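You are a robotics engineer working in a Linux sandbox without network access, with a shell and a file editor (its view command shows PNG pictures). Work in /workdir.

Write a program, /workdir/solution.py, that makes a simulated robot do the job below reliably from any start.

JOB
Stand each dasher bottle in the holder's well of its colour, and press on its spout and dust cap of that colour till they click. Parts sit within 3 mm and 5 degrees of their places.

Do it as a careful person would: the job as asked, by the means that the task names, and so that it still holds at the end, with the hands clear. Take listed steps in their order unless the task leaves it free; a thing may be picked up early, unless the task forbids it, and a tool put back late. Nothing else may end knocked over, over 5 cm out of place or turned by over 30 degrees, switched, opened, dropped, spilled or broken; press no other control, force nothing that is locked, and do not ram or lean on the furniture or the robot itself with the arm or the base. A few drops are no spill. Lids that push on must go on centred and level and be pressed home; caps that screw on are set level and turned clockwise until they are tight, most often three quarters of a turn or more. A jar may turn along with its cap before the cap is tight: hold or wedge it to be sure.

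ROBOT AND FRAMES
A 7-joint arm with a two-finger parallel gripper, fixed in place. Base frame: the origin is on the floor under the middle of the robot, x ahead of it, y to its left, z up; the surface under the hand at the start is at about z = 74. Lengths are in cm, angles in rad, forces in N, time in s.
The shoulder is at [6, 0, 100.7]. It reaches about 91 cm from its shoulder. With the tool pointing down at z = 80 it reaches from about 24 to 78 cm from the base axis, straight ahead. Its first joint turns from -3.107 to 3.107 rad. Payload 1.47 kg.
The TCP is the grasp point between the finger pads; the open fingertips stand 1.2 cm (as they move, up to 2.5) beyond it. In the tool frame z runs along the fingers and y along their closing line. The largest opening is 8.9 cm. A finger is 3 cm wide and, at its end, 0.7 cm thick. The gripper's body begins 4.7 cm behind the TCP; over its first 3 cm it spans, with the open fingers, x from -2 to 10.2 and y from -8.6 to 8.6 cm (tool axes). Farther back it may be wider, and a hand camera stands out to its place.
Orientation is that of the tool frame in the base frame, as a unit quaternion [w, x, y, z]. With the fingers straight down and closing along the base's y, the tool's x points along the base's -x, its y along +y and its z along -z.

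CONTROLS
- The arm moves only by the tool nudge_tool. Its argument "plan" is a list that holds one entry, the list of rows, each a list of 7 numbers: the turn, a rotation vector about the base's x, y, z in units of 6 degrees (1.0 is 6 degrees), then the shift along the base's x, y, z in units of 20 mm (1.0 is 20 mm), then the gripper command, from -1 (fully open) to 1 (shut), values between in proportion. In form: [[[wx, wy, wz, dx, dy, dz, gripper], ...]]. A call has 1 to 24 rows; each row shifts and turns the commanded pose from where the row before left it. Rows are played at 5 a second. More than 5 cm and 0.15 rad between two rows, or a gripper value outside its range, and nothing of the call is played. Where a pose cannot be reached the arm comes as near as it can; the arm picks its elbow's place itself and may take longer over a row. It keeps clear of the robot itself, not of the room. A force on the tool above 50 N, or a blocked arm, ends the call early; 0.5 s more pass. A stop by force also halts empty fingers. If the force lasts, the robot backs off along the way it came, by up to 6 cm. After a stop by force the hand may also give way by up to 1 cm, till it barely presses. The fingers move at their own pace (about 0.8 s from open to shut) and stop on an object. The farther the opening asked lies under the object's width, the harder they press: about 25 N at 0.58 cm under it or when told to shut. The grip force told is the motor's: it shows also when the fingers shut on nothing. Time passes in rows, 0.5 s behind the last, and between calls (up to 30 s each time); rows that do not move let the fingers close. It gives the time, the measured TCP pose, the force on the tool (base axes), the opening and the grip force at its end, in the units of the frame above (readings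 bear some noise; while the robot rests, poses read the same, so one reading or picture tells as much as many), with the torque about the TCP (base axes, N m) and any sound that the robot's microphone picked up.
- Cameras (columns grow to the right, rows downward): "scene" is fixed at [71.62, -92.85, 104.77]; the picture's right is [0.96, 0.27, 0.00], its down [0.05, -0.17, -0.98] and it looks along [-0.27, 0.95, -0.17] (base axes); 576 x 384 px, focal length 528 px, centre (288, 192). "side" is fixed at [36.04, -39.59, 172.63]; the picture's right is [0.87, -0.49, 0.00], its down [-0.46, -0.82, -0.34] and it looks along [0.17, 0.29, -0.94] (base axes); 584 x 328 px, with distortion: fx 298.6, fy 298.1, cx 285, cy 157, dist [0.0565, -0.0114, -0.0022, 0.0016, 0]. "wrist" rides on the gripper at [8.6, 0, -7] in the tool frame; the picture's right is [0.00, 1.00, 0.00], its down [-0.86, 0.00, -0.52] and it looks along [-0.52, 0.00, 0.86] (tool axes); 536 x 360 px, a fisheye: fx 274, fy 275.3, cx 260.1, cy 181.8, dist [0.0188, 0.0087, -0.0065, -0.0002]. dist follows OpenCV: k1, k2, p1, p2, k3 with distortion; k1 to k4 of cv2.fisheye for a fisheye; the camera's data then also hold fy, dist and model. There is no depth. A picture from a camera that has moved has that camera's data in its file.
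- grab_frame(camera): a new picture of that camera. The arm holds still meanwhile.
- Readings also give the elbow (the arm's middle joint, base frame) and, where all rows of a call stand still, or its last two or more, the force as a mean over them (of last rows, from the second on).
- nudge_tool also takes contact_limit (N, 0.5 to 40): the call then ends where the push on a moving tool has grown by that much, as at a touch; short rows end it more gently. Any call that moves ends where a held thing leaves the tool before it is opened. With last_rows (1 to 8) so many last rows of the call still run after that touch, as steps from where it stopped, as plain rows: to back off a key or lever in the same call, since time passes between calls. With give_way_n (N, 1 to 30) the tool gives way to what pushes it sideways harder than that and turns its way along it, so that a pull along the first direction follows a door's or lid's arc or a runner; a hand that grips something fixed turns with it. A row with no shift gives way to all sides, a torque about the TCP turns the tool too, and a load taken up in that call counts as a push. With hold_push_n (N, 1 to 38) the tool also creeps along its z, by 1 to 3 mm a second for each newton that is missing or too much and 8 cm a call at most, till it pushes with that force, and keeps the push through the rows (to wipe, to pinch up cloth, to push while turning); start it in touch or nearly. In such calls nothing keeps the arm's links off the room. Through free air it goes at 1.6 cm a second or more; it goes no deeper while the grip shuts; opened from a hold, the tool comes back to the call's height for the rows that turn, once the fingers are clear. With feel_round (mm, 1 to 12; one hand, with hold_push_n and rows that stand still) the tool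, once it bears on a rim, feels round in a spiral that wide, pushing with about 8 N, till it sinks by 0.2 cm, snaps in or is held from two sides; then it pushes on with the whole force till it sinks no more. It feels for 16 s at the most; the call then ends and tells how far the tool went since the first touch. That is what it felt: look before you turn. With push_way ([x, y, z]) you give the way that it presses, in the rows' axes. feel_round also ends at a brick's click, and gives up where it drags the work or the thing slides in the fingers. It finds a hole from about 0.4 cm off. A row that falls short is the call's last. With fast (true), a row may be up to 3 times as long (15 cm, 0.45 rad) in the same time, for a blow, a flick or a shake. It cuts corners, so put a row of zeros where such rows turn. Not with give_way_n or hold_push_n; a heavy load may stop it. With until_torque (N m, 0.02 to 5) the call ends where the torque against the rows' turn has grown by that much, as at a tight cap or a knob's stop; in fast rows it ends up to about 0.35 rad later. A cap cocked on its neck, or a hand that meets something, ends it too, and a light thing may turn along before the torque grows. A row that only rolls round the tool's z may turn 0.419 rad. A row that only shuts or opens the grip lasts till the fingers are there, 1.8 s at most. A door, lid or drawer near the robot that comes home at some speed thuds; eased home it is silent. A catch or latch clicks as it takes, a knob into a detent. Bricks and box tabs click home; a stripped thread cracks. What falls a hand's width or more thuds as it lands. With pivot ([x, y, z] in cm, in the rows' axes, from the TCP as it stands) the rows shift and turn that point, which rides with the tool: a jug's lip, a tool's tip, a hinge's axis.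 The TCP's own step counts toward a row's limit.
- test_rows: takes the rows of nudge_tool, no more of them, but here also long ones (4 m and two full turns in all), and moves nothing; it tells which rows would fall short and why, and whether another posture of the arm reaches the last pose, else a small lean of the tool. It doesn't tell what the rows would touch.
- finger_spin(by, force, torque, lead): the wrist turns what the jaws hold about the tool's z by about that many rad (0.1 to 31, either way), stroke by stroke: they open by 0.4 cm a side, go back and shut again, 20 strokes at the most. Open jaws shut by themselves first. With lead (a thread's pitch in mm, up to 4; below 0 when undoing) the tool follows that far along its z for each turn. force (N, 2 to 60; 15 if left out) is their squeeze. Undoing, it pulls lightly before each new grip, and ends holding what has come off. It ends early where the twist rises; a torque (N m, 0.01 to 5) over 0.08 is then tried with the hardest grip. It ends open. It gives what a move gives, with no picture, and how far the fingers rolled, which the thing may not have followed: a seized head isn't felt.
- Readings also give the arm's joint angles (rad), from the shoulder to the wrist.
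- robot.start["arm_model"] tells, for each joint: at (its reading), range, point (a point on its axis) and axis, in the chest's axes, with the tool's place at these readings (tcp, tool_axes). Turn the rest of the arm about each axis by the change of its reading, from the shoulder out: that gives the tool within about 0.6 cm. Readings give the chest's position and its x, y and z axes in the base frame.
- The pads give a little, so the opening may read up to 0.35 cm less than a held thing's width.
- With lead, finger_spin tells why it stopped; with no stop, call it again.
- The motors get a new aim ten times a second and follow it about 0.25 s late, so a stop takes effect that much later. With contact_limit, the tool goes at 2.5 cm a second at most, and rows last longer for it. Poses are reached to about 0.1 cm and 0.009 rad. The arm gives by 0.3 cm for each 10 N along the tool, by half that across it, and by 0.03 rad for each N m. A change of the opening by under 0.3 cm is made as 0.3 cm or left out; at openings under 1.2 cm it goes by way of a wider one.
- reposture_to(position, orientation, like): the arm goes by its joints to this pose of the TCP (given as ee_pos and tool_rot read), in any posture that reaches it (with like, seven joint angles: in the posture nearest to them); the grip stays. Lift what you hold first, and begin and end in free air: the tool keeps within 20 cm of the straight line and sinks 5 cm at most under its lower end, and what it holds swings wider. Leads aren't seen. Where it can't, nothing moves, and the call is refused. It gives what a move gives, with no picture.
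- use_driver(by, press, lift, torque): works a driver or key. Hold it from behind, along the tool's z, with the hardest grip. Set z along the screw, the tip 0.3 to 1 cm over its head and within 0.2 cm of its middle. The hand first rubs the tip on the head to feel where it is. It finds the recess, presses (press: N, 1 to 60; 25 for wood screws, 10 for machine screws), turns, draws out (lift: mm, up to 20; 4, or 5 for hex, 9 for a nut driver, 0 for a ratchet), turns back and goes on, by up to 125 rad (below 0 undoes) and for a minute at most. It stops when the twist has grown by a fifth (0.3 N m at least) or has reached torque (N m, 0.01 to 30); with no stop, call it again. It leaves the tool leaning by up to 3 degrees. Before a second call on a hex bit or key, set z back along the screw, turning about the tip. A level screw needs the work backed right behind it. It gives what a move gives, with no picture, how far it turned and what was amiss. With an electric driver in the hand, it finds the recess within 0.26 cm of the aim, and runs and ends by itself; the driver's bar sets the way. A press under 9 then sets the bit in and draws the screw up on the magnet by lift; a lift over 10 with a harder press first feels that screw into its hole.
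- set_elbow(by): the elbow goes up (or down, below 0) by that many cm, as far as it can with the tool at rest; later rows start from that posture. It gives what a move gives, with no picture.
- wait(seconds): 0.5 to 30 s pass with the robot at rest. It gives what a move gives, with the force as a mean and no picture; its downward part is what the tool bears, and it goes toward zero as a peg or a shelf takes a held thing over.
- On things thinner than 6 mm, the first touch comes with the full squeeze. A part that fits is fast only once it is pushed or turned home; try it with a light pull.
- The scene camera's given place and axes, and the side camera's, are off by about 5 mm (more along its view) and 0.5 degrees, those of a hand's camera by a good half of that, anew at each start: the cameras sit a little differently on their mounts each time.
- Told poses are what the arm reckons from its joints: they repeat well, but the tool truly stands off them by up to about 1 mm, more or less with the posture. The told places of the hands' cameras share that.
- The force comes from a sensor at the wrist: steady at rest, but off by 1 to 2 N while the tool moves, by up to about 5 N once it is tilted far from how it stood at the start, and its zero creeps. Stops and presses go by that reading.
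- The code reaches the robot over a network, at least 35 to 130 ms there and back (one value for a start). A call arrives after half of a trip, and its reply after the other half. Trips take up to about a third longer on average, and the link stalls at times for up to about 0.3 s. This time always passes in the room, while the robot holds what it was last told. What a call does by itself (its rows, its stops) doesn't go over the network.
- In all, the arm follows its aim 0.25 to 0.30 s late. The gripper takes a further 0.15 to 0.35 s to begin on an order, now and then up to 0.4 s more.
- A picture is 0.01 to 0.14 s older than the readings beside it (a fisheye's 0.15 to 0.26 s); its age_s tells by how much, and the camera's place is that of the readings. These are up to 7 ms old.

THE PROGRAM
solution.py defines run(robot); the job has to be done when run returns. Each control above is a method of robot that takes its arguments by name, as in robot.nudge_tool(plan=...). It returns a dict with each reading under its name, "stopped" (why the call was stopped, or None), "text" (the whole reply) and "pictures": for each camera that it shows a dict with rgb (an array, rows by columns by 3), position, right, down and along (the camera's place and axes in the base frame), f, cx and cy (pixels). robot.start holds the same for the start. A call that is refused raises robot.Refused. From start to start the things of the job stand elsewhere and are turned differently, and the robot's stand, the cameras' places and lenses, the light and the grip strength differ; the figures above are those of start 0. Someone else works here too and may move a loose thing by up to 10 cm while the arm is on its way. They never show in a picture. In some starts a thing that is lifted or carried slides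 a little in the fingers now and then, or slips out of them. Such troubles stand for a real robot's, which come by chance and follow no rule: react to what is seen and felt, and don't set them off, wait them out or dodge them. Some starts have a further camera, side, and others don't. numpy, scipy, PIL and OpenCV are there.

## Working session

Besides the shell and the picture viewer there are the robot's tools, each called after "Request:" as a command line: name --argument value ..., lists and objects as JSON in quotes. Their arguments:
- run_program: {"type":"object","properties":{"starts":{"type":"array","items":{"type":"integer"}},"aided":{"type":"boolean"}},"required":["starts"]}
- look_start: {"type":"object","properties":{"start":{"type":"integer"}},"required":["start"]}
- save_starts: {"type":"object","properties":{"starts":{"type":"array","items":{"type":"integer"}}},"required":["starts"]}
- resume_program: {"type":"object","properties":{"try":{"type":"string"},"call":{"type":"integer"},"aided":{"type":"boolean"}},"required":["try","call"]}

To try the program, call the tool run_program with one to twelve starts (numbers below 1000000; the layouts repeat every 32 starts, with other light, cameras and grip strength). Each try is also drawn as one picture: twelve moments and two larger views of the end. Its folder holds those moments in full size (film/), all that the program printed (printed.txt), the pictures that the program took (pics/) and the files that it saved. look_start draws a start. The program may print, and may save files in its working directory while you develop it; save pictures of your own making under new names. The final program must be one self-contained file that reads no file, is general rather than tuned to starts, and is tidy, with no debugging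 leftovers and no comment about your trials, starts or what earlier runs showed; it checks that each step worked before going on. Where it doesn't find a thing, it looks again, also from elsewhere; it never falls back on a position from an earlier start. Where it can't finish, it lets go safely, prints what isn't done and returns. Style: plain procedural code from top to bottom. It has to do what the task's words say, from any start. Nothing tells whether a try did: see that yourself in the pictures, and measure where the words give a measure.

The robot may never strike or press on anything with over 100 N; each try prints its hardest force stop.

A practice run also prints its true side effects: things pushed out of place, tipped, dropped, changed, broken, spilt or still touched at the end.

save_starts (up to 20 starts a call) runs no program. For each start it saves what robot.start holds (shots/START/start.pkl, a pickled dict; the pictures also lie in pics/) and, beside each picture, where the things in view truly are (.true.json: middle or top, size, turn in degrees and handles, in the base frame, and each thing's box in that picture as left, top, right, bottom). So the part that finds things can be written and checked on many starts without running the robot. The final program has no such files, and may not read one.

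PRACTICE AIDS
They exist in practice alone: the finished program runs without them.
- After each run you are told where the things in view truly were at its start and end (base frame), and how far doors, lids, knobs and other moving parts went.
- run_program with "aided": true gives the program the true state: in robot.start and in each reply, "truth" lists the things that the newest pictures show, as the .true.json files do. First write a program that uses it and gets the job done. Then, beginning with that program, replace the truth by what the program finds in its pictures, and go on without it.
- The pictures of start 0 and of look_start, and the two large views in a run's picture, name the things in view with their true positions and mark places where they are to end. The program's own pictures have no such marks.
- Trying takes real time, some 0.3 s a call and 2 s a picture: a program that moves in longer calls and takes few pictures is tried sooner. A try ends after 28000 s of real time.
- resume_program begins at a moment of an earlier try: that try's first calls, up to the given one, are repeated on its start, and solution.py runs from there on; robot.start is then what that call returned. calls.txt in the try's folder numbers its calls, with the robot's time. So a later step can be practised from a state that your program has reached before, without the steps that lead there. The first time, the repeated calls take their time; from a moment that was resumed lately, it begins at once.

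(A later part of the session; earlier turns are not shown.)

Request:
run_program --starts '[212,213,214,215,216,217,218,219,220,221,222,223]'

```text
start 212: the program ran to its end; ended at 896 s after 454 calls; force stops 0; side effects: none; picture: runs/029_start212/film.png
truly, at the start (base frame, cm): red dasher bottle middle [58.3, 26.3, 79.2], turned 31.0 degrees; yellow dasher bottle middle [51.0, 29.9, 79.2], turned 104.0 degrees; green dasher bottle middle [63.8, 20.4, 79.2], turned 81.0 degrees; blue dasher bottle middle [45.8, -9.0, 79.2], turned 155.0 degrees; purple dasher bottle middle [73.2, -4.0, 79.2], turned -36.0 degrees; red spout middle [63.4, -3.7, 78.1], turned 178.0 degrees; red dust cap middle [37.0, 0.5, 74.8], turned -60.0 degrees; yellow spout middle [53.1, 14.4, 75.3], turned -154.0 degrees; yellow dust cap middle [63.1, 10.9, 74.8], turned 72.0 degrees; green spout middle [36.2, 11.9, 75.3], turned 137.0 degrees; green dust cap middle [71.9, 12.2, 74.8], turned -44.0 degrees; blue spout middle [67.7, -16.1, 75.3], turned 162.0 degrees; blue dust cap middle [40.8, -4.4, 74.8], turned -10.0 degrees; purple spout middle [31.3, 5.9, 75.3], turned -133.0 degrees; purple dust cap middle [34.4, 15.4, 74.8], turned 152.0 degrees; spout block middle [46.8, -0.6, 75.3], turned -45.0 degrees
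truly, at the end (base frame, cm): red dasher bottle middle [43.7, 15.6, 80.2], turned 16.0 degrees; yellow dasher bottle middle [48.7, 10.9, 80.2], turned 74.0 degrees; green dasher bottle middle [53.4, 5.9, 80.2], turned 66.0 degrees; blue dasher bottle middle [58.3, 1.3, 80.2], turned 169.0 degrees; purple dasher bottle middle [63.0, -3.6, 80.2], turned -36.0 degrees; red spout middle [43.7, 15.6, 86.9], turned -168.0 degrees; red dust cap middle [43.7, 15.6, 88.6], turned 121.0 degrees; yellow spout middle [48.7, 10.9, 86.9], turned 37.0 degrees; yellow dust cap middle [48.7, 10.9, 88.6], turned 43.0 degrees; green spout middle [53.4, 5.9, 86.9], turned 69.0 degrees; green dust cap middle [53.4, 5.9, 88.6], turned 37.0 degrees; blue spout middle [58.3, 1.3, 86.9], turned -72.0 degrees; blue dust cap middle [58.3, 1.3, 88.6], turned 56.0 degrees; purple spout middle [63.0, -3.6, 86.9], turned -64.0 degrees; purple dust cap middle [63.0, -3.6, 88.6], turned 55.0 degrees; spout block middle [46.8, -0.6, 75.3], turned -45.0 degrees
All bottles stand in their wells with spouts and dust caps on.

start 213: the program ran to its end; ended at 817 s after 406 calls; force stops 0; side effects: none; picture: runs/029_start213/film.png
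truly, at the start (base frame, cm): red dasher bottle middle [60.0, 5.1, 79.2], turned -35.0 degrees; yellow dasher bottle middle [34.4, 10.7, 79.2], turned -171.0 degrees; green dasher bottle middle [75.8, 2.8, 79.2], turned -26.0 degrees; blue dasher bottle middle [53.7, 13.7, 79.2], turned -55.0 degrees; purple dasher bottle middle [73.8, -12.6, 79.2], turned 162.0 degrees; red spout middle [67.1, -6.6, 75.3], turned 32.0 degrees; red dust cap middle [31.8, -3.7, 74.8], turned 52.0 degrees; yellow spout middle [68.8, -25.7, 75.3], turned -64.0 degrees; yellow dust cap middle [46.0, -20.2, 74.8], turned -33.0 degrees; green spout middle [48.1, 19.3, 75.3], turned -111.0 degrees; green dust cap middle [64.7, 0.3, 74.8], turned -163.0 degrees; blue spout middle [66.8, 10.0, 75.3], turned -103.0 degrees; blue dust cap middle [59.2, -28.5, 74.8], turned 154.0 degrees; purple spout middle [81.7, -5.9, 75.3], turned 5.0 degrees; purple dust cap middle [54.0, -23.5, 74.8], turned 52.0 degrees; spout block middle [46.8, -7.6, 75.3], turned -45.0 degrees
truly, at the end (base frame, cm): red dasher bottle middle [43.9, 8.6, 80.2], turned -20.0 degrees; yellow dasher bottle middle [48.6, 3.7, 80.2], turned 174.0 degrees; green dasher bottle middle [53.4, -1.1, 80.2], turned -26.0 degrees; blue dasher bottle middle [58.3, -5.9, 80.2], turned -85.0 degrees; purple dasher bottle middle [63.0, -10.8, 80.2], turned 163.0 degrees; red spout middle [43.9, 8.6, 86.9], turned 40.0 degrees; red dust cap middle [43.9, 8.6, 88.6], turned 33.0 degrees; yellow spout middle [48.6, 3.7, 86.9], turned -56.0 degrees; yellow dust cap middle [48.6, 3.7, 88.6], turned 89.0 degrees; green spout middle [53.4, -1.1, 86.9], turned 52.0 degrees; green dust cap middle [53.4, -1.1, 88.6], turned 85.0 degrees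; blue spout middle [58.3, -5.9, 86.9], turned 71.0 degrees; blue dust cap middle [58.3, -5.9, 88.6], turned 61.0 degrees; purple spout middle [63.0, -10.8, 86.9], turned -100.0 degrees; purple dust cap middle [63.0, -10.8, 88.6], turned -89.0 degrees; spout block middle [46.8, -7.6, 75.3], turned -45.0 degrees
All bottles stand in their wells with spouts and dust caps on.

start 214: the program ran to its end; ended at 777 s after 392 calls; force stops 0; side effects: none; picture: runs/029_start214/film.png
truly, at the start (base frame, cm): red dasher bottle middle [52.3, 37.2, 79.2], turned 3.0 degrees; yellow dasher bottle middle [52.7, 51.6, 79.2], turned -158.0 degrees; green dasher bottle middle [62.3, 45.8, 79.2], turned -105.0 degrees; blue dasher bottle middle [20.7, 49.7, 79.2], turned 62.0 degrees; purple dasher bottle middle [47.3, 22.3, 79.2], turned 125.0 degrees; red spout middle [61.4, 34.1, 75.3], turned 171.0 degrees; red dust cap middle [57.7, 18.0, 74.8], turned 94.0 degrees; yellow spout middle [53.7, 28.6, 75.3], turned -65.0 degrees; yellow dust cap middle [32.4, 59.5, 74.8], turned -120.0 degrees; green spout middle [42.7, 50.6, 75.3], turned 176.0 degrees; green dust cap middle [25.8, 30.6, 74.8], turned 121.0 degrees; blue spout middle [43.2, 63.5, 75.3], turned 27.0 degrees; blue dust cap middle [17.2, 39.3, 74.8], turned -166.0 degrees; purple spout middle [31.7, 25.0, 75.3], turned -164.0 degrees; purple dust cap middle [14.9, 46.4, 74.8], turned -70.0 degrees; spout block middle [32.7, 34.8, 75.3], turned -45.0 degrees
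truly, at the end (base frame, cm): red dasher bottle middle [29.6, 51.0, 80.2], turned 33.0 degrees; yellow dasher bottle middle [34.5, 46.1, 80.2], turned -158.0 degrees; green dasher bottle middle [39.1, 41.4, 80.2], turned -92.0 degrees; blue dasher bottle middle [44.0, 36.6, 80.2], turned 32.0 degrees; purple dasher bottle middle [48.9, 31.8, 80.2], turned 142.0 degrees; red spout middle [29.6, 51.0, 86.9], turned 141.0 degrees; red dust cap middle [29.6, 51.0, 88.6], turned 154.0 degrees; yellow spout middle [34.5, 46.1, 86.9], turned -144.0 degrees; yellow dust cap middle [34.5, 46.1, 88.6], turned -117.0 degrees; green spout middle [39.1, 41.4, 86.9], turned -158.0 degrees; green dust cap middle [39.1, 41.4, 88.6], turned -166.0 degrees; blue spout middle [44.0, 36.6, 86.9], turned 97.0 degrees; blue dust cap middle [44.0, 36.6, 88.6], turned -135.0 degrees; purple spout middle [48.9, 31.8, 86.9], turned -38.0 degrees; purple dust cap middle [48.9, 31.8, 88.6], turned -35.0 degrees; spout block middle [32.7, 34.8, 75.3], turned -45.0 degrees
All bottles stand in their wells with spouts and dust caps on.

start 215: the program ran to its end; ended at 1026 s after 527 calls; force stops 0; side effects: none; picture: runs/029_start215/film.png
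truly, at the start (base frame, cm): red dasher bottle middle [54.6, 25.8, 79.2], turned -12.0 degrees; yellow dasher bottle middle [32.8, 51.6, 79.2], turned 139.0 degrees; green dasher bottle middle [39.6, 61.4, 79.2], turned -31.0 degrees; blue dasher bottle middle [59.0, 51.6, 79.2], turned -77.0 degrees; purple dasher bottle middle [51.0, 50.5, 79.2], turned -12.0 degrees; red spout middle [40.8, 51.7, 75.3], turned -121.0 degrees; red dust cap middle [48.2, 57.5, 74.8], turned 120.0 degrees; yellow spout middle [32.5, 34.3, 75.3], turned -48.0 degrees; yellow dust cap middle [28.3, 42.2, 74.8], turned -98.0 degrees; green spout middle [31.9, 22.3, 75.3], turned -99.0 degrees; green dust cap middle [58.7, 59.5, 74.8], turned -125.0 degrees; blue spout middle [32.0, 60.8, 75.3], turned 95.0 degrees; blue dust cap middle [41.1, 25.4, 74.8], turned 73.0 degrees; purple spout middle [54.7, 42.0, 78.1], turned 102.0 degrees; purple dust cap middle [62.6, 26.0, 74.8], turned -133.0 degrees; spout block middle [48.5, 32.7, 75.3], turned 0.0 degrees
truly, at the end (base frame, cm): red dasher bottle middle [34.9, 42.1, 80.2], turned 17.0 degrees; yellow dasher bottle middle [41.8, 42.1, 80.2], turned 124.0 degrees; green dasher bottle middle [48.5, 41.9, 80.2], turned -49.0 degrees; blue dasher bottle middle [55.2, 41.9, 80.2], turned -77.0 degrees; purple dasher bottle middle [62.1, 42.1, 80.2], turned -27.0 degrees; red spout middle [34.9, 42.1, 86.9], turned 133.0 degrees; red dust cap middle [34.9, 42.1, 88.6], turned 143.0 degrees; yellow spout middle [41.8, 42.1, 86.9], turned 125.0 degrees; yellow dust cap middle [41.8, 42.1, 88.6], turned 95.0 degrees; green spout middle [48.5, 41.9, 86.9], turned -85.0 degrees; green dust cap middle [48.5, 41.9, 88.6], turned -82.0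 degrees; blue spout middle [55.2, 41.9, 86.9], turned -111.0 degrees; blue dust cap middle [55.2, 41.9, 88.6], turned -106.0 degrees; purple spout middle [62.1, 42.1, 86.9], turned 57.0 degrees; purple dust cap middle [62.1, 42.1, 88.6], turned -76.0 degrees; spout block middle [48.5, 32.7, 75.3], turned 0.0 degrees
All bottles stand in their wells with spouts and dust caps on.

start 216: the program ran to its end; ended at 859 s after 454 calls; force stops 0; side effects: none; picture: runs/029_start216/film.png
truly, at the start (base frame, cm): red dasher bottle middle [22.9, 35.4, 79.2], turned -164.0 degrees; yellow dasher bottle middle [33.1, 61.5, 79.2], turned 77.0 degrees; green dasher bottle middle [49.5, 64.5, 79.2], turned -71.0 degrees; blue dasher bottle middle [25.7, 61.2, 79.2], turned 17.0 degrees; purple dasher bottle middle [24.9, 69.4, 79.2], turned -21.0 degrees; red spout middle [34.4, 71.0, 75.3], turned 108.0 degrees; red dust cap middle [50.4, 34.8, 74.8], turned -119.0 degrees; yellow spout middle [58.0, 37.8, 75.3], turned -31.0 degrees; yellow dust cap middle [14.2, 64.8, 74.8], turned 43.0 degrees; green spout middle [15.2, 31.1, 75.3], turned -79.0 degrees; green dust cap middle [42.7, 63.5, 74.8], turned -4.0 degrees; blue spout middle [47.5, 51.4, 78.1], turned 125.0 degrees; blue dust cap middle [51.6, 41.8, 74.8], turned 148.0 degrees; purple spout middle [13.5, 57.6, 75.3], turned -87.0 degrees; purple dust cap middle [15.5, 37.5, 74.8], turned 147.0 degrees; spout block middle [33.5, 42.7, 75.3], turned 0.0 degrees
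truly, at the end (base frame, cm): red dasher bottle middle [19.9, 52.1, 80.2], turned -150.0 degrees; yellow dasher bottle middle [26.7, 52.0, 80.2], turned 75.0 degrees; green dasher bottle middle [33.5, 52.0, 80.2], turned -71.0 degrees; blue dasher bottle middle [40.3, 52.0, 80.2], turned 2.0 degrees; purple dasher bottle middle [47.1, 52.0, 80.2], turned -36.0 degrees; red spout middle [19.9, 52.1, 86.9], turned 166.0 degrees; red dust cap middle [19.9, 52.1, 88.6], turned 140.0 degrees; yellow spout middle [26.7, 52.0, 86.9], turned -114.0 degrees; yellow dust cap middle [26.7, 52.0, 88.6], turned -98.0 degrees; green spout middle [33.5, 52.0, 86.9], turned -112.0 degrees; green dust cap middle [33.5, 52.0, 88.6], turned -97.0 degrees; blue spout middle [40.3, 52.0, 86.9], turned 80.0 degrees; blue dust cap middle [40.3, 52.0, 88.6], turned -96.0 degrees; purple spout middle [47.1, 52.0, 86.9], turned 1.0 degrees; purple dust cap middle [47.1, 52.0, 88.6], turned -127.0 degrees; spout block middle [33.5, 42.7, 75.3], turned 0.0 degrees
All bottles stand in their wells with spouts and dust caps on.

start 217: the program ran to its end; ended at 909 s after 459 calls; force stops 0; side effects: none; picture: runs/029_start217/film.png
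truly, at the start (base frame, cm): red dasher bottle middle [78.2, 6.5, 79.2], turned -131.0 degrees; yellow dasher bottle middle [43.0, 5.8, 79.2], turned -171.0 degrees; green dasher bottle middle [72.9, -20.3, 79.2], turned -169.0 degrees; blue dasher bottle middle [65.8, 26.6, 79.2], turned -86.0 degrees; purple dasher bottle middle [60.0, 20.6, 79.2], turned 157.0 degrees; red spout middle [58.0, 7.6, 77.2], turned -134.0 degrees; red dust cap middle [49.7, -6.1, 74.8], turned -12.0 degrees; yellow spout middle [62.3, -18.5, 75.3], turned -164.0 degrees; yellow dust cap middle [57.2, -13.6, 74.8], turned 18.0 degrees; green spout middle [89.5, -2.5, 75.3], turned 47.0 degrees; green dust cap middle [54.1, -18.3, 74.8], turned -17.0 degrees; blue spout middle [82.6, -15.3, 75.3], turned 169.0 degrees; blue dust cap middle [71.1, -13.1, 74.8], turned -138.0 degrees; purple spout middle [39.1, 0.5, 75.3], turned -125.0 degrees; purple dust cap middle [46.8, -2.2, 74.8], turned -125.0 degrees; spout block middle [57.4, -4.1, 75.3], turned -45.0 degrees
truly, at the end (base frame, cm): red dasher bottle middle [54.5, 12.1, 80.2], turned -116.0 degrees; yellow dasher bottle middle [59.2, 7.3, 80.2], turned -170.0 degrees; green dasher bottle middle [63.9, 2.5, 80.2], turned -139.0 degrees; blue dasher bottle middle [68.7, -2.4, 80.2], turned -115.0 degrees; purple dasher bottle middle [73.7, -7.2, 80.2], turned 130.0 degrees; red spout middle [54.5, 12.1, 86.9], turned -59.0 degrees; red dust cap middle [54.5, 12.1, 88.6], turned 80.0 degrees; yellow spout middle [59.2, 7.3, 86.9], turned -128.0 degrees; yellow dust cap middle [59.2, 7.3, 88.6], turned 77.0 degrees; green spout middle [63.9, 2.5, 86.9], turned 171.0 degrees; green dust cap middle [63.9, 2.5, 88.6],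 turned 179.0 degrees; blue spout middle [68.7, -2.4, 86.9], turned 50.0 degrees; blue dust cap middle [68.7, -2.4, 88.6], turned -105.0 degrees; purple spout middle [73.7, -7.2, 86.9], turned -174.0 degrees; purple dust cap middle [73.7, -7.2, 88.6], turned -93.0 degrees; spout block middle [57.4, -4.1, 75.3], turned -45.0 degrees
The blue spout was not picked up.
All bottles stand in their wells with spouts and dust caps on.

start 218: the program ran to its end; ended at 822 s after 436 calls; force stops 0; side effects: none; picture: runs/029_start218/film.png
truly, at the start (base frame, cm): red dasher bottle middle [62.3, 31.5, 79.2], turned 45.0 degrees; yellow dasher bottle middle [28.2, 51.7, 79.2], turned -179.0 degrees; green dasher bottle middle [28.6, 60.4, 79.2], turned 173.0 degrees; blue dasher bottle middle [52.6, 51.1, 79.2], turned -17.0 degrees; purple dasher bottle middle [59.6, 53.0, 79.2], turned -3.0 degrees; red spout middle [43.9, 56.5, 75.3], turned 171.0 degrees; red dust cap middle [71.6, 30.2, 74.8], turned 37.0 degrees; yellow spout middle [69.2, 39.9, 75.3], turned 83.0 degrees; yellow dust cap middle [25.2, 30.3, 74.8], turned 153.0 degrees; green spout middle [25.4, 20.0, 75.3], turned -171.0 degrees; green dust cap middle [43.9, 25.7, 74.8], turned 110.0 degrees; blue spout middle [32.8, 26.6, 75.3], turned -111.0 degrees; blue dust cap middle [42.0, 49.8, 74.8], turned 17.0 degrees; purple spout middle [56.1, 59.7, 75.3], turned -59.0 degrees; purple dust cap middle [35.2, 53.7, 74.8], turned 28.0 degrees; spout block middle [43.5, 32.7, 75.3], turned 0.0 degrees
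truly, at the end (base frame, cm): red dasher bottle middle [29.9, 42.1, 80.2], turned 75.0 degrees; yellow dasher bottle middle [36.6, 42.0, 80.2], turned 166.0 degrees; green dasher bottle middle [43.5, 42.0, 80.2], turned 153.0 degrees; blue dasher bottle middle [50.2, 41.9, 80.2], turned -32.0 degrees; purple dasher bottle middle [57.1, 41.9, 80.2], turned -3.0 degrees; red spout middle [29.9, 42.1, 86.9], turned 130.0 degrees; red dust cap middle [29.9, 42.1, 88.6], turned 101.0 degrees; yellow spout middle [36.6, 42.0, 86.9], turned -52.0 degrees; yellow dust cap middle [36.6, 42.0, 88.6], turned -108.0 degrees; green spout middle [43.5, 42.0, 86.9], turned -65.0 degrees; green dust cap middle [43.5, 42.0, 88.6], turned -77.0 degrees; blue spout middle [50.2, 41.9, 86.9], turned -144.0 degrees; blue dust cap middle [50.2, 41.9, 88.6], turned -17.0 degrees; purple spout middle [57.1, 41.9, 86.9], turned -53.0 degrees; purple dust cap middle [57.1, 41.9, 88.6], turned -123.0 degrees; spout block middle [43.5, 32.7, 75.3], turned 0.0 degrees
All bottles stand in their wells with spouts and dust caps on.

start 219: the program ran to its end; ended at 916 s after 485 calls; force stops 0; side effects: none; picture: runs/029_start219/film.png
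truly, at the start (base frame, cm): red dasher bottle middle [59.6, 29.9, 79.2], turned -74.0 degrees; yellow dasher bottle middle [44.2, 46.7, 79.2], turned 82.0 degrees; green dasher bottle middle [57.2, 17.5, 79.2], turned -66.0 degrees; blue dasher bottle middle [31.5, 54.0, 79.2], turned 0.0 degrees; purple dasher bottle middle [50.0, 13.8, 79.2], turned -56.0 degrees; red spout middle [26.5, 18.5, 75.3], turned 131.0 degrees; red dust cap middle [14.8, 32.8, 74.8], turned 68.0 degrees; yellow spout middle [21.1, 40.1, 75.3], turned -109.0 degrees; yellow dust cap middle [11.3, 35.7, 74.8], turned 45.0 degrees; green spout middle [44.3, 29.8, 78.1], turned 126.0 degrees; green dust cap middle [65.6, 22.0, 74.8], turned 173.0 degrees; blue spout middle [32.0, 13.6, 75.3], turned 130.0 degrees; blue dust cap middle [24.3, 24.6, 74.8], turned -166.0 degrees; purple spout middle [48.6, 52.6, 75.3], turned -154.0 degrees; purple dust cap middle [37.7, 49.8, 74.8], turned 145.0 degrees; spout block middle [32.7, 27.7, 75.3], turned -45.0 degrees
truly, at the end (base frame, cm): red dasher bottle middle [29.6, 44.0, 80.2], turned -45.0 degrees; yellow dasher bottle middle [34.5, 39.0, 80.2], turned 96.0 degrees; green dasher bottle middle [39.3, 34.3, 80.2], turned -52.0 degrees; blue dasher bottle middle [44.1, 29.5, 80.2], turned -31.0 degrees; purple dasher bottle middle [48.8, 24.6, 80.2], turned -41.0 degrees; red spout middle [29.6, 44.0, 86.9], turned 130.0 degrees; red dust cap middle [29.6, 44.0, 88.6], turned 131.0 degrees; yellow spout middle [34.5, 39.0, 86.9], turned 96.0 degrees; yellow dust cap middle [34.5, 39.0, 88.6], turned -17.0 degrees; green spout middle [39.3, 34.3, 86.9], turned 141.0 degrees; green dust cap middle [39.3, 34.3, 88.6], turned -92.0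 degrees; blue spout middle [44.1, 29.5, 86.9], turned 139.0 degrees; blue dust cap middle [44.1, 29.5, 88.6], turned -146.0 degrees; purple spout middle [48.8, 24.6, 86.9], turned -36.0 degrees; purple dust cap middle [48.8, 24.6, 88.6], turned -29.0 degrees; spout block middle [32.7, 27.7, 75.3], turned -45.0 degrees
The blue spout was not picked up.
All bottles stand in their wells with spouts and dust caps on.

start 220: the program ran to its end; ended at 887 s after 461 calls; force stops 0; side effects: none; picture: runs/029_start220/film.png
truly, at the start (base frame, cm): red dasher bottle middle [53.2, 21.8, 79.2], turned -138.0 degrees; yellow dasher bottle middle [58.5, 16.6, 79.2], turned -2.0 degrees; green dasher bottle middle [72.9, 4.4, 79.2], turned 10.0 degrees; blue dasher bottle middle [47.7, 26.8, 79.2], turned -2.0 degrees; purple dasher bottle middle [48.6, 17.0, 79.2], turned 33.0 degrees; red spout middle [52.4, 10.1, 75.3], turned 165.0 degrees; red dust cap middle [63.7, -25.8, 74.8], turned -159.0 degrees; yellow spout middle [69.0, -19.4, 75.3], turned 76.0 degrees; yellow dust cap middle [27.3, -1.0, 74.8], turned 32.0 degrees; green spout middle [48.4, -17.5, 75.3], turned 104.0 degrees; green dust cap middle [69.8, -11.0, 74.8], turned -140.0 degrees; blue spout middle [66.4, 12.6, 75.3], turned 81.0 degrees; blue dust cap middle [75.4, -3.5, 74.8], turned -68.0 degrees; purple spout middle [61.7, 2.0, 75.3], turned 146.0 degrees; purple dust cap middle [60.8, -15.6, 74.8], turned 68.0 degrees; spout block middle [43.3, -4.1, 75.3], turned -45.0 degrees
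truly, at the end (base frame, cm): red dasher bottle middle [40.1, 12.1, 80.2], turned -137.0 degrees; yellow dasher bottle middle [45.1, 7.4, 80.2], turned -17.0 degrees; green dasher bottle middle [49.8, 2.5, 80.2], turned 26.0 degrees; blue dasher bottle middle [54.6, -2.3, 80.2], turned -46.0 degrees; purple dasher bottle middle [59.5, -7.1, 80.2], turned 3.0 degrees; red spout middle [40.1, 12.1, 86.9], turned 23.0 degrees; red dust cap middle [40.1, 12.1, 88.6], turned 5.0 degrees; yellow spout middle [45.1, 7.4, 86.9], turned 26.0 degrees; yellow dust cap middle [45.1, 7.4, 88.6], turned 41.0 degrees; green spout middle [49.8, 2.5, 86.9], turned 33.0 degrees; green dust cap middle [49.8, 2.5, 88.6], turned 39.0 degrees; blue spout middle [54.6, -2.3, 86.9], turned -51.0 degrees; blue dust cap middle [54.6, -2.3, 88.6], turned 74.0 degrees; purple spout middle [59.5, -7.1, 86.9], turned -31.0 degrees; purple dust cap middle [59.5, -7.1, 88.6], turned 31.0 degrees; spout block middle [43.3, -4.1, 75.3], turned -45.0 degrees
The red dust cap was not picked up.
All bottles stand in their wells with spouts and dust caps on.

start 221: the program ran to its end; ended at 962 s after 507 calls; force stops 0; side effects: none; picture: runs/029_start221/film.png
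truly, at the start (base frame, cm): red dasher bottle middle [79.7, 5.7, 79.2], turned 110.0 degrees; yellow dasher bottle middle [65.9, 21.5, 79.2], turned -38.0 degrees; green dasher bottle middle [70.6, 17.2, 79.2], turned -49.0 degrees; blue dasher bottle middle [65.5, 11.0, 79.2], turned 79.0 degrees; purple dasher bottle middle [75.5, 12.0, 79.2], turned -131.0 degrees; red spout middle [53.8, -17.3, 75.3], turned -82.0 degrees; red dust cap middle [63.6, -22.3, 74.8], turned 15.0 degrees; yellow spout middle [82.7, -4.0, 75.3], turned 5.0 degrees; yellow dust cap middle [41.5, 17.6, 74.8], turned 72.0 degrees; green spout middle [56.4, 10.4, 78.1], turned -19.0 degrees; green dust cap middle [66.5, -15.5, 74.8], turned 33.0 degrees; blue spout middle [40.1, 0.0, 75.3], turned -60.0 degrees; blue dust cap middle [47.9, -8.8, 74.8], turned -54.0 degrees; purple spout middle [39.6, 9.4, 75.3], turned 97.0 degrees; purple dust cap middle [71.2, -11.8, 74.8], turned 95.0 degrees
truly, at the end (base frame, cm): red dasher bottle middle [50.8, 15.7, 80.2], turned 124.0 degrees; yellow dasher bottle middle [55.6, 10.8, 80.2], turned -53.0 degrees; green dasher bottle middle [60.4, 5.9, 80.2], turned -49.0 degrees; blue dasher bottle middle [65.2, 1.2, 80.2], turned 64.0 degrees; purple dasher bottle middle [70.1, -3.7, 80.2], turned -146.0 degrees; red spout middle [50.8, 15.7, 86.9], turned 68.0 degrees; red dust cap middle [50.8, 15.7, 88.6], turned 69.0 degrees; yellow spout middle [55.6, 10.8, 86.9], turned -145.0 degrees; yellow dust cap middle [55.6, 10.8, 88.6], turned 53.0 degrees; green spout middle [60.4, 5.9, 86.9], turned 11.0 degrees; green dust cap middle [60.4, 5.9, 88.6], turned -114.0 degrees; blue spout middle [65.2, 1.2, 86.9], turned -128.0 degrees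; blue dust cap middle [65.2, 1.2, 88.6], turned -170.0 degrees; purple spout middle [70.1, -3.7, 86.9], turned -117.0 degrees; purple dust cap middle [70.1, -3.7, 88.6], turned -86.0 degrees; spout block middle [53.9, -0.6, 75.3], turned -45.0 degrees
The yellow dust cap was not picked up.
All bottles stand in their wells with spouts and dust caps on.

start 222: the program ran to its end; ended at 753 s after 394 calls; force stops 0; side effects: none; picture: runs/029_start222/film.png
truly, at the start (base frame, cm): red dasher bottle middle [75.8, -1.0, 79.2], turned -53.0 degrees; yellow dasher bottle middle [56.3, 25.5, 79.2], turned -36.0 degrees; green dasher bottle middle [74.3, 7.8, 79.2], turned 54.0 degrees; blue dasher bottle middle [63.8, 18.0, 79.2], turned 172.0 degrees; purple dasher bottle middle [65.3, -14.9, 79.2], turned -66.0 degrees; red spout middle [37.6, -3.5, 75.3], turned 116.0 degrees; red dust cap middle [59.6, -18.7, 74.8], turned -110.0 degrees; yellow spout middle [73.7, -15.3, 75.3], turned 142.0 degrees; yellow dust cap middle [51.7, 19.6, 74.8], turned -99.0 degrees; green spout middle [68.9, -23.3, 75.3], turned 110.0 degrees; green dust cap middle [52.9, -18.2, 74.8], turned 93.0 degrees; blue spout middle [62.7, 7.8, 75.3], turned 13.0 degrees; blue dust cap middle [40.2, 9.4, 74.8], turned 84.0 degrees; purple spout middle [35.2, 3.5, 75.3], turned 124.0 degrees; purple dust cap middle [57.4, 11.8, 74.8], turned 15.0 degrees; spout block middle [50.3, -4.1, 75.3], turned -45.0 degrees
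truly, at the end (base frame, cm): red dasher bottle middle [47.3, 12.2, 80.2], turned 7.0 degrees; yellow dasher bottle middle [52.0, 7.2, 80.2], turned -51.0 degrees; green dasher bottle middle [57.0, 2.5, 80.2], turned 54.0 degrees; blue dasher bottle middle [61.7, -2.2, 80.2], turned 157.0 degrees; purple dasher bottle middle [66.5, -7.1, 80.2], turned -66.0 degrees; red spout middle [47.3, 12.2, 86.9], turned 17.0 degrees; red dust cap middle [47.3, 12.2, 88.6], turned 64.0 degrees; yellow spout middle [52.0, 7.2, 86.9], turned 68.0 degrees; yellow dust cap middle [52.0, 7.2, 88.6], turned 37.0 degrees; green spout middle [57.0, 2.5, 86.9], turned 77.0 degrees; green dust cap middle [57.0, 2.5, 88.6], turned 81.0 degrees; blue spout middle [61.7, -2.2, 86.9], turned -81.0 degrees; blue dust cap middle [61.7, -2.2, 88.6], turned -127.0 degrees; purple spout middle [66.5, -7.1, 86.9], turned -98.0 degrees; purple dust cap middle [66.5, -7.1, 88.6], turned -95.0 degrees; spout block middle [50.3, -4.1, 75.3], turned -45.0 degrees
All bottles stand in their wells with spouts and dust caps on.

start 223: the program ran to its end; ended at 868 s after 451 calls; force stops 0; side effects: none; picture: runs/029_start223/film.png
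truly, at the start (base frame, cm): red dasher bottle middle [75.6, 35.3, 79.2], turned 60.0 degrees; yellow dasher bottle middle [26.3, 48.9, 79.2], turned 61.0 degrees; green dasher bottle middle [59.7, 40.7, 79.2], turned 23.0 degrees; blue dasher bottle middle [54.3, 50.2, 79.2], turned -23.0 degrees; purple dasher bottle middle [46.3, 62.0, 79.2], turned 129.0 degrees; red spout middle [53.3, 16.8, 75.3], turned -138.0 degrees; red dust cap middle [57.1, 26.2, 74.8], turned -58.0 degrees; yellow spout middle [25.4, 30.7, 75.3], turned -121.0 degrees; yellow dust cap middle [34.5, 28.3, 74.8], turned -129.0 degrees; green spout middle [20.6, 37.9, 75.3], turned 104.0 degrees; green dust cap middle [64.7, 25.8, 74.8], turned 118.0 degrees; blue spout middle [48.9, 15.3, 75.3], turned 170.0 degrees; blue dust cap middle [28.6, 36.3, 74.8], turned 46.0 degrees; purple spout middle [55.6, 32.4, 78.1], turned -24.0 degrees; purple dust cap middle [53.7, 64.4, 74.8], turned -126.0 degrees; spout block middle [39.7, 34.8, 75.3], turned -45.0 degrees
truly, at the end (base frame, cm): red dasher bottle middle [36.6, 50.9, 80.2], turned 90.0 degrees; yellow dasher bottle middle [41.5, 46.1, 80.2], turned 46.0 degrees; green dasher bottle middle [46.3, 41.4, 80.2], turned 37.0 degrees; blue dasher bottle middle [51.1, 36.6, 80.2], turned -38.0 degrees; purple dasher bottle middle [55.9, 31.7, 80.2], turned 100.0 degrees; red spout middle [36.6, 50.9, 86.9], turned -58.0 degrees; red dust cap middle [36.6, 50.9, 88.6], turned -147.0 degrees; yellow spout middle [41.5, 46.1, 86.9], turned -128.0 degrees; yellow dust cap middle [41.5, 46.1, 88.6], turned -146.0 degrees; green spout middle [46.3, 41.4, 86.9], turned -127.0 degrees; green dust cap middle [46.3, 41.4, 88.6], turned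 -81.0 degrees; blue spout middle [51.1, 36.6, 86.9], turned -158.0 degrees; blue dust cap middle [51.1, 36.6, 88.6], turned -96.0 degrees; purple spout middle [55.9, 31.7, 86.9], turned -9.0 degrees; purple dust cap middle [55.9, 31.7, 88.6], turned -171.0 degrees; spout block middle [39.7, 34.8, 75.3], turned -45.0 degrees
All bottles stand in their wells with spouts and dust caps on.
```

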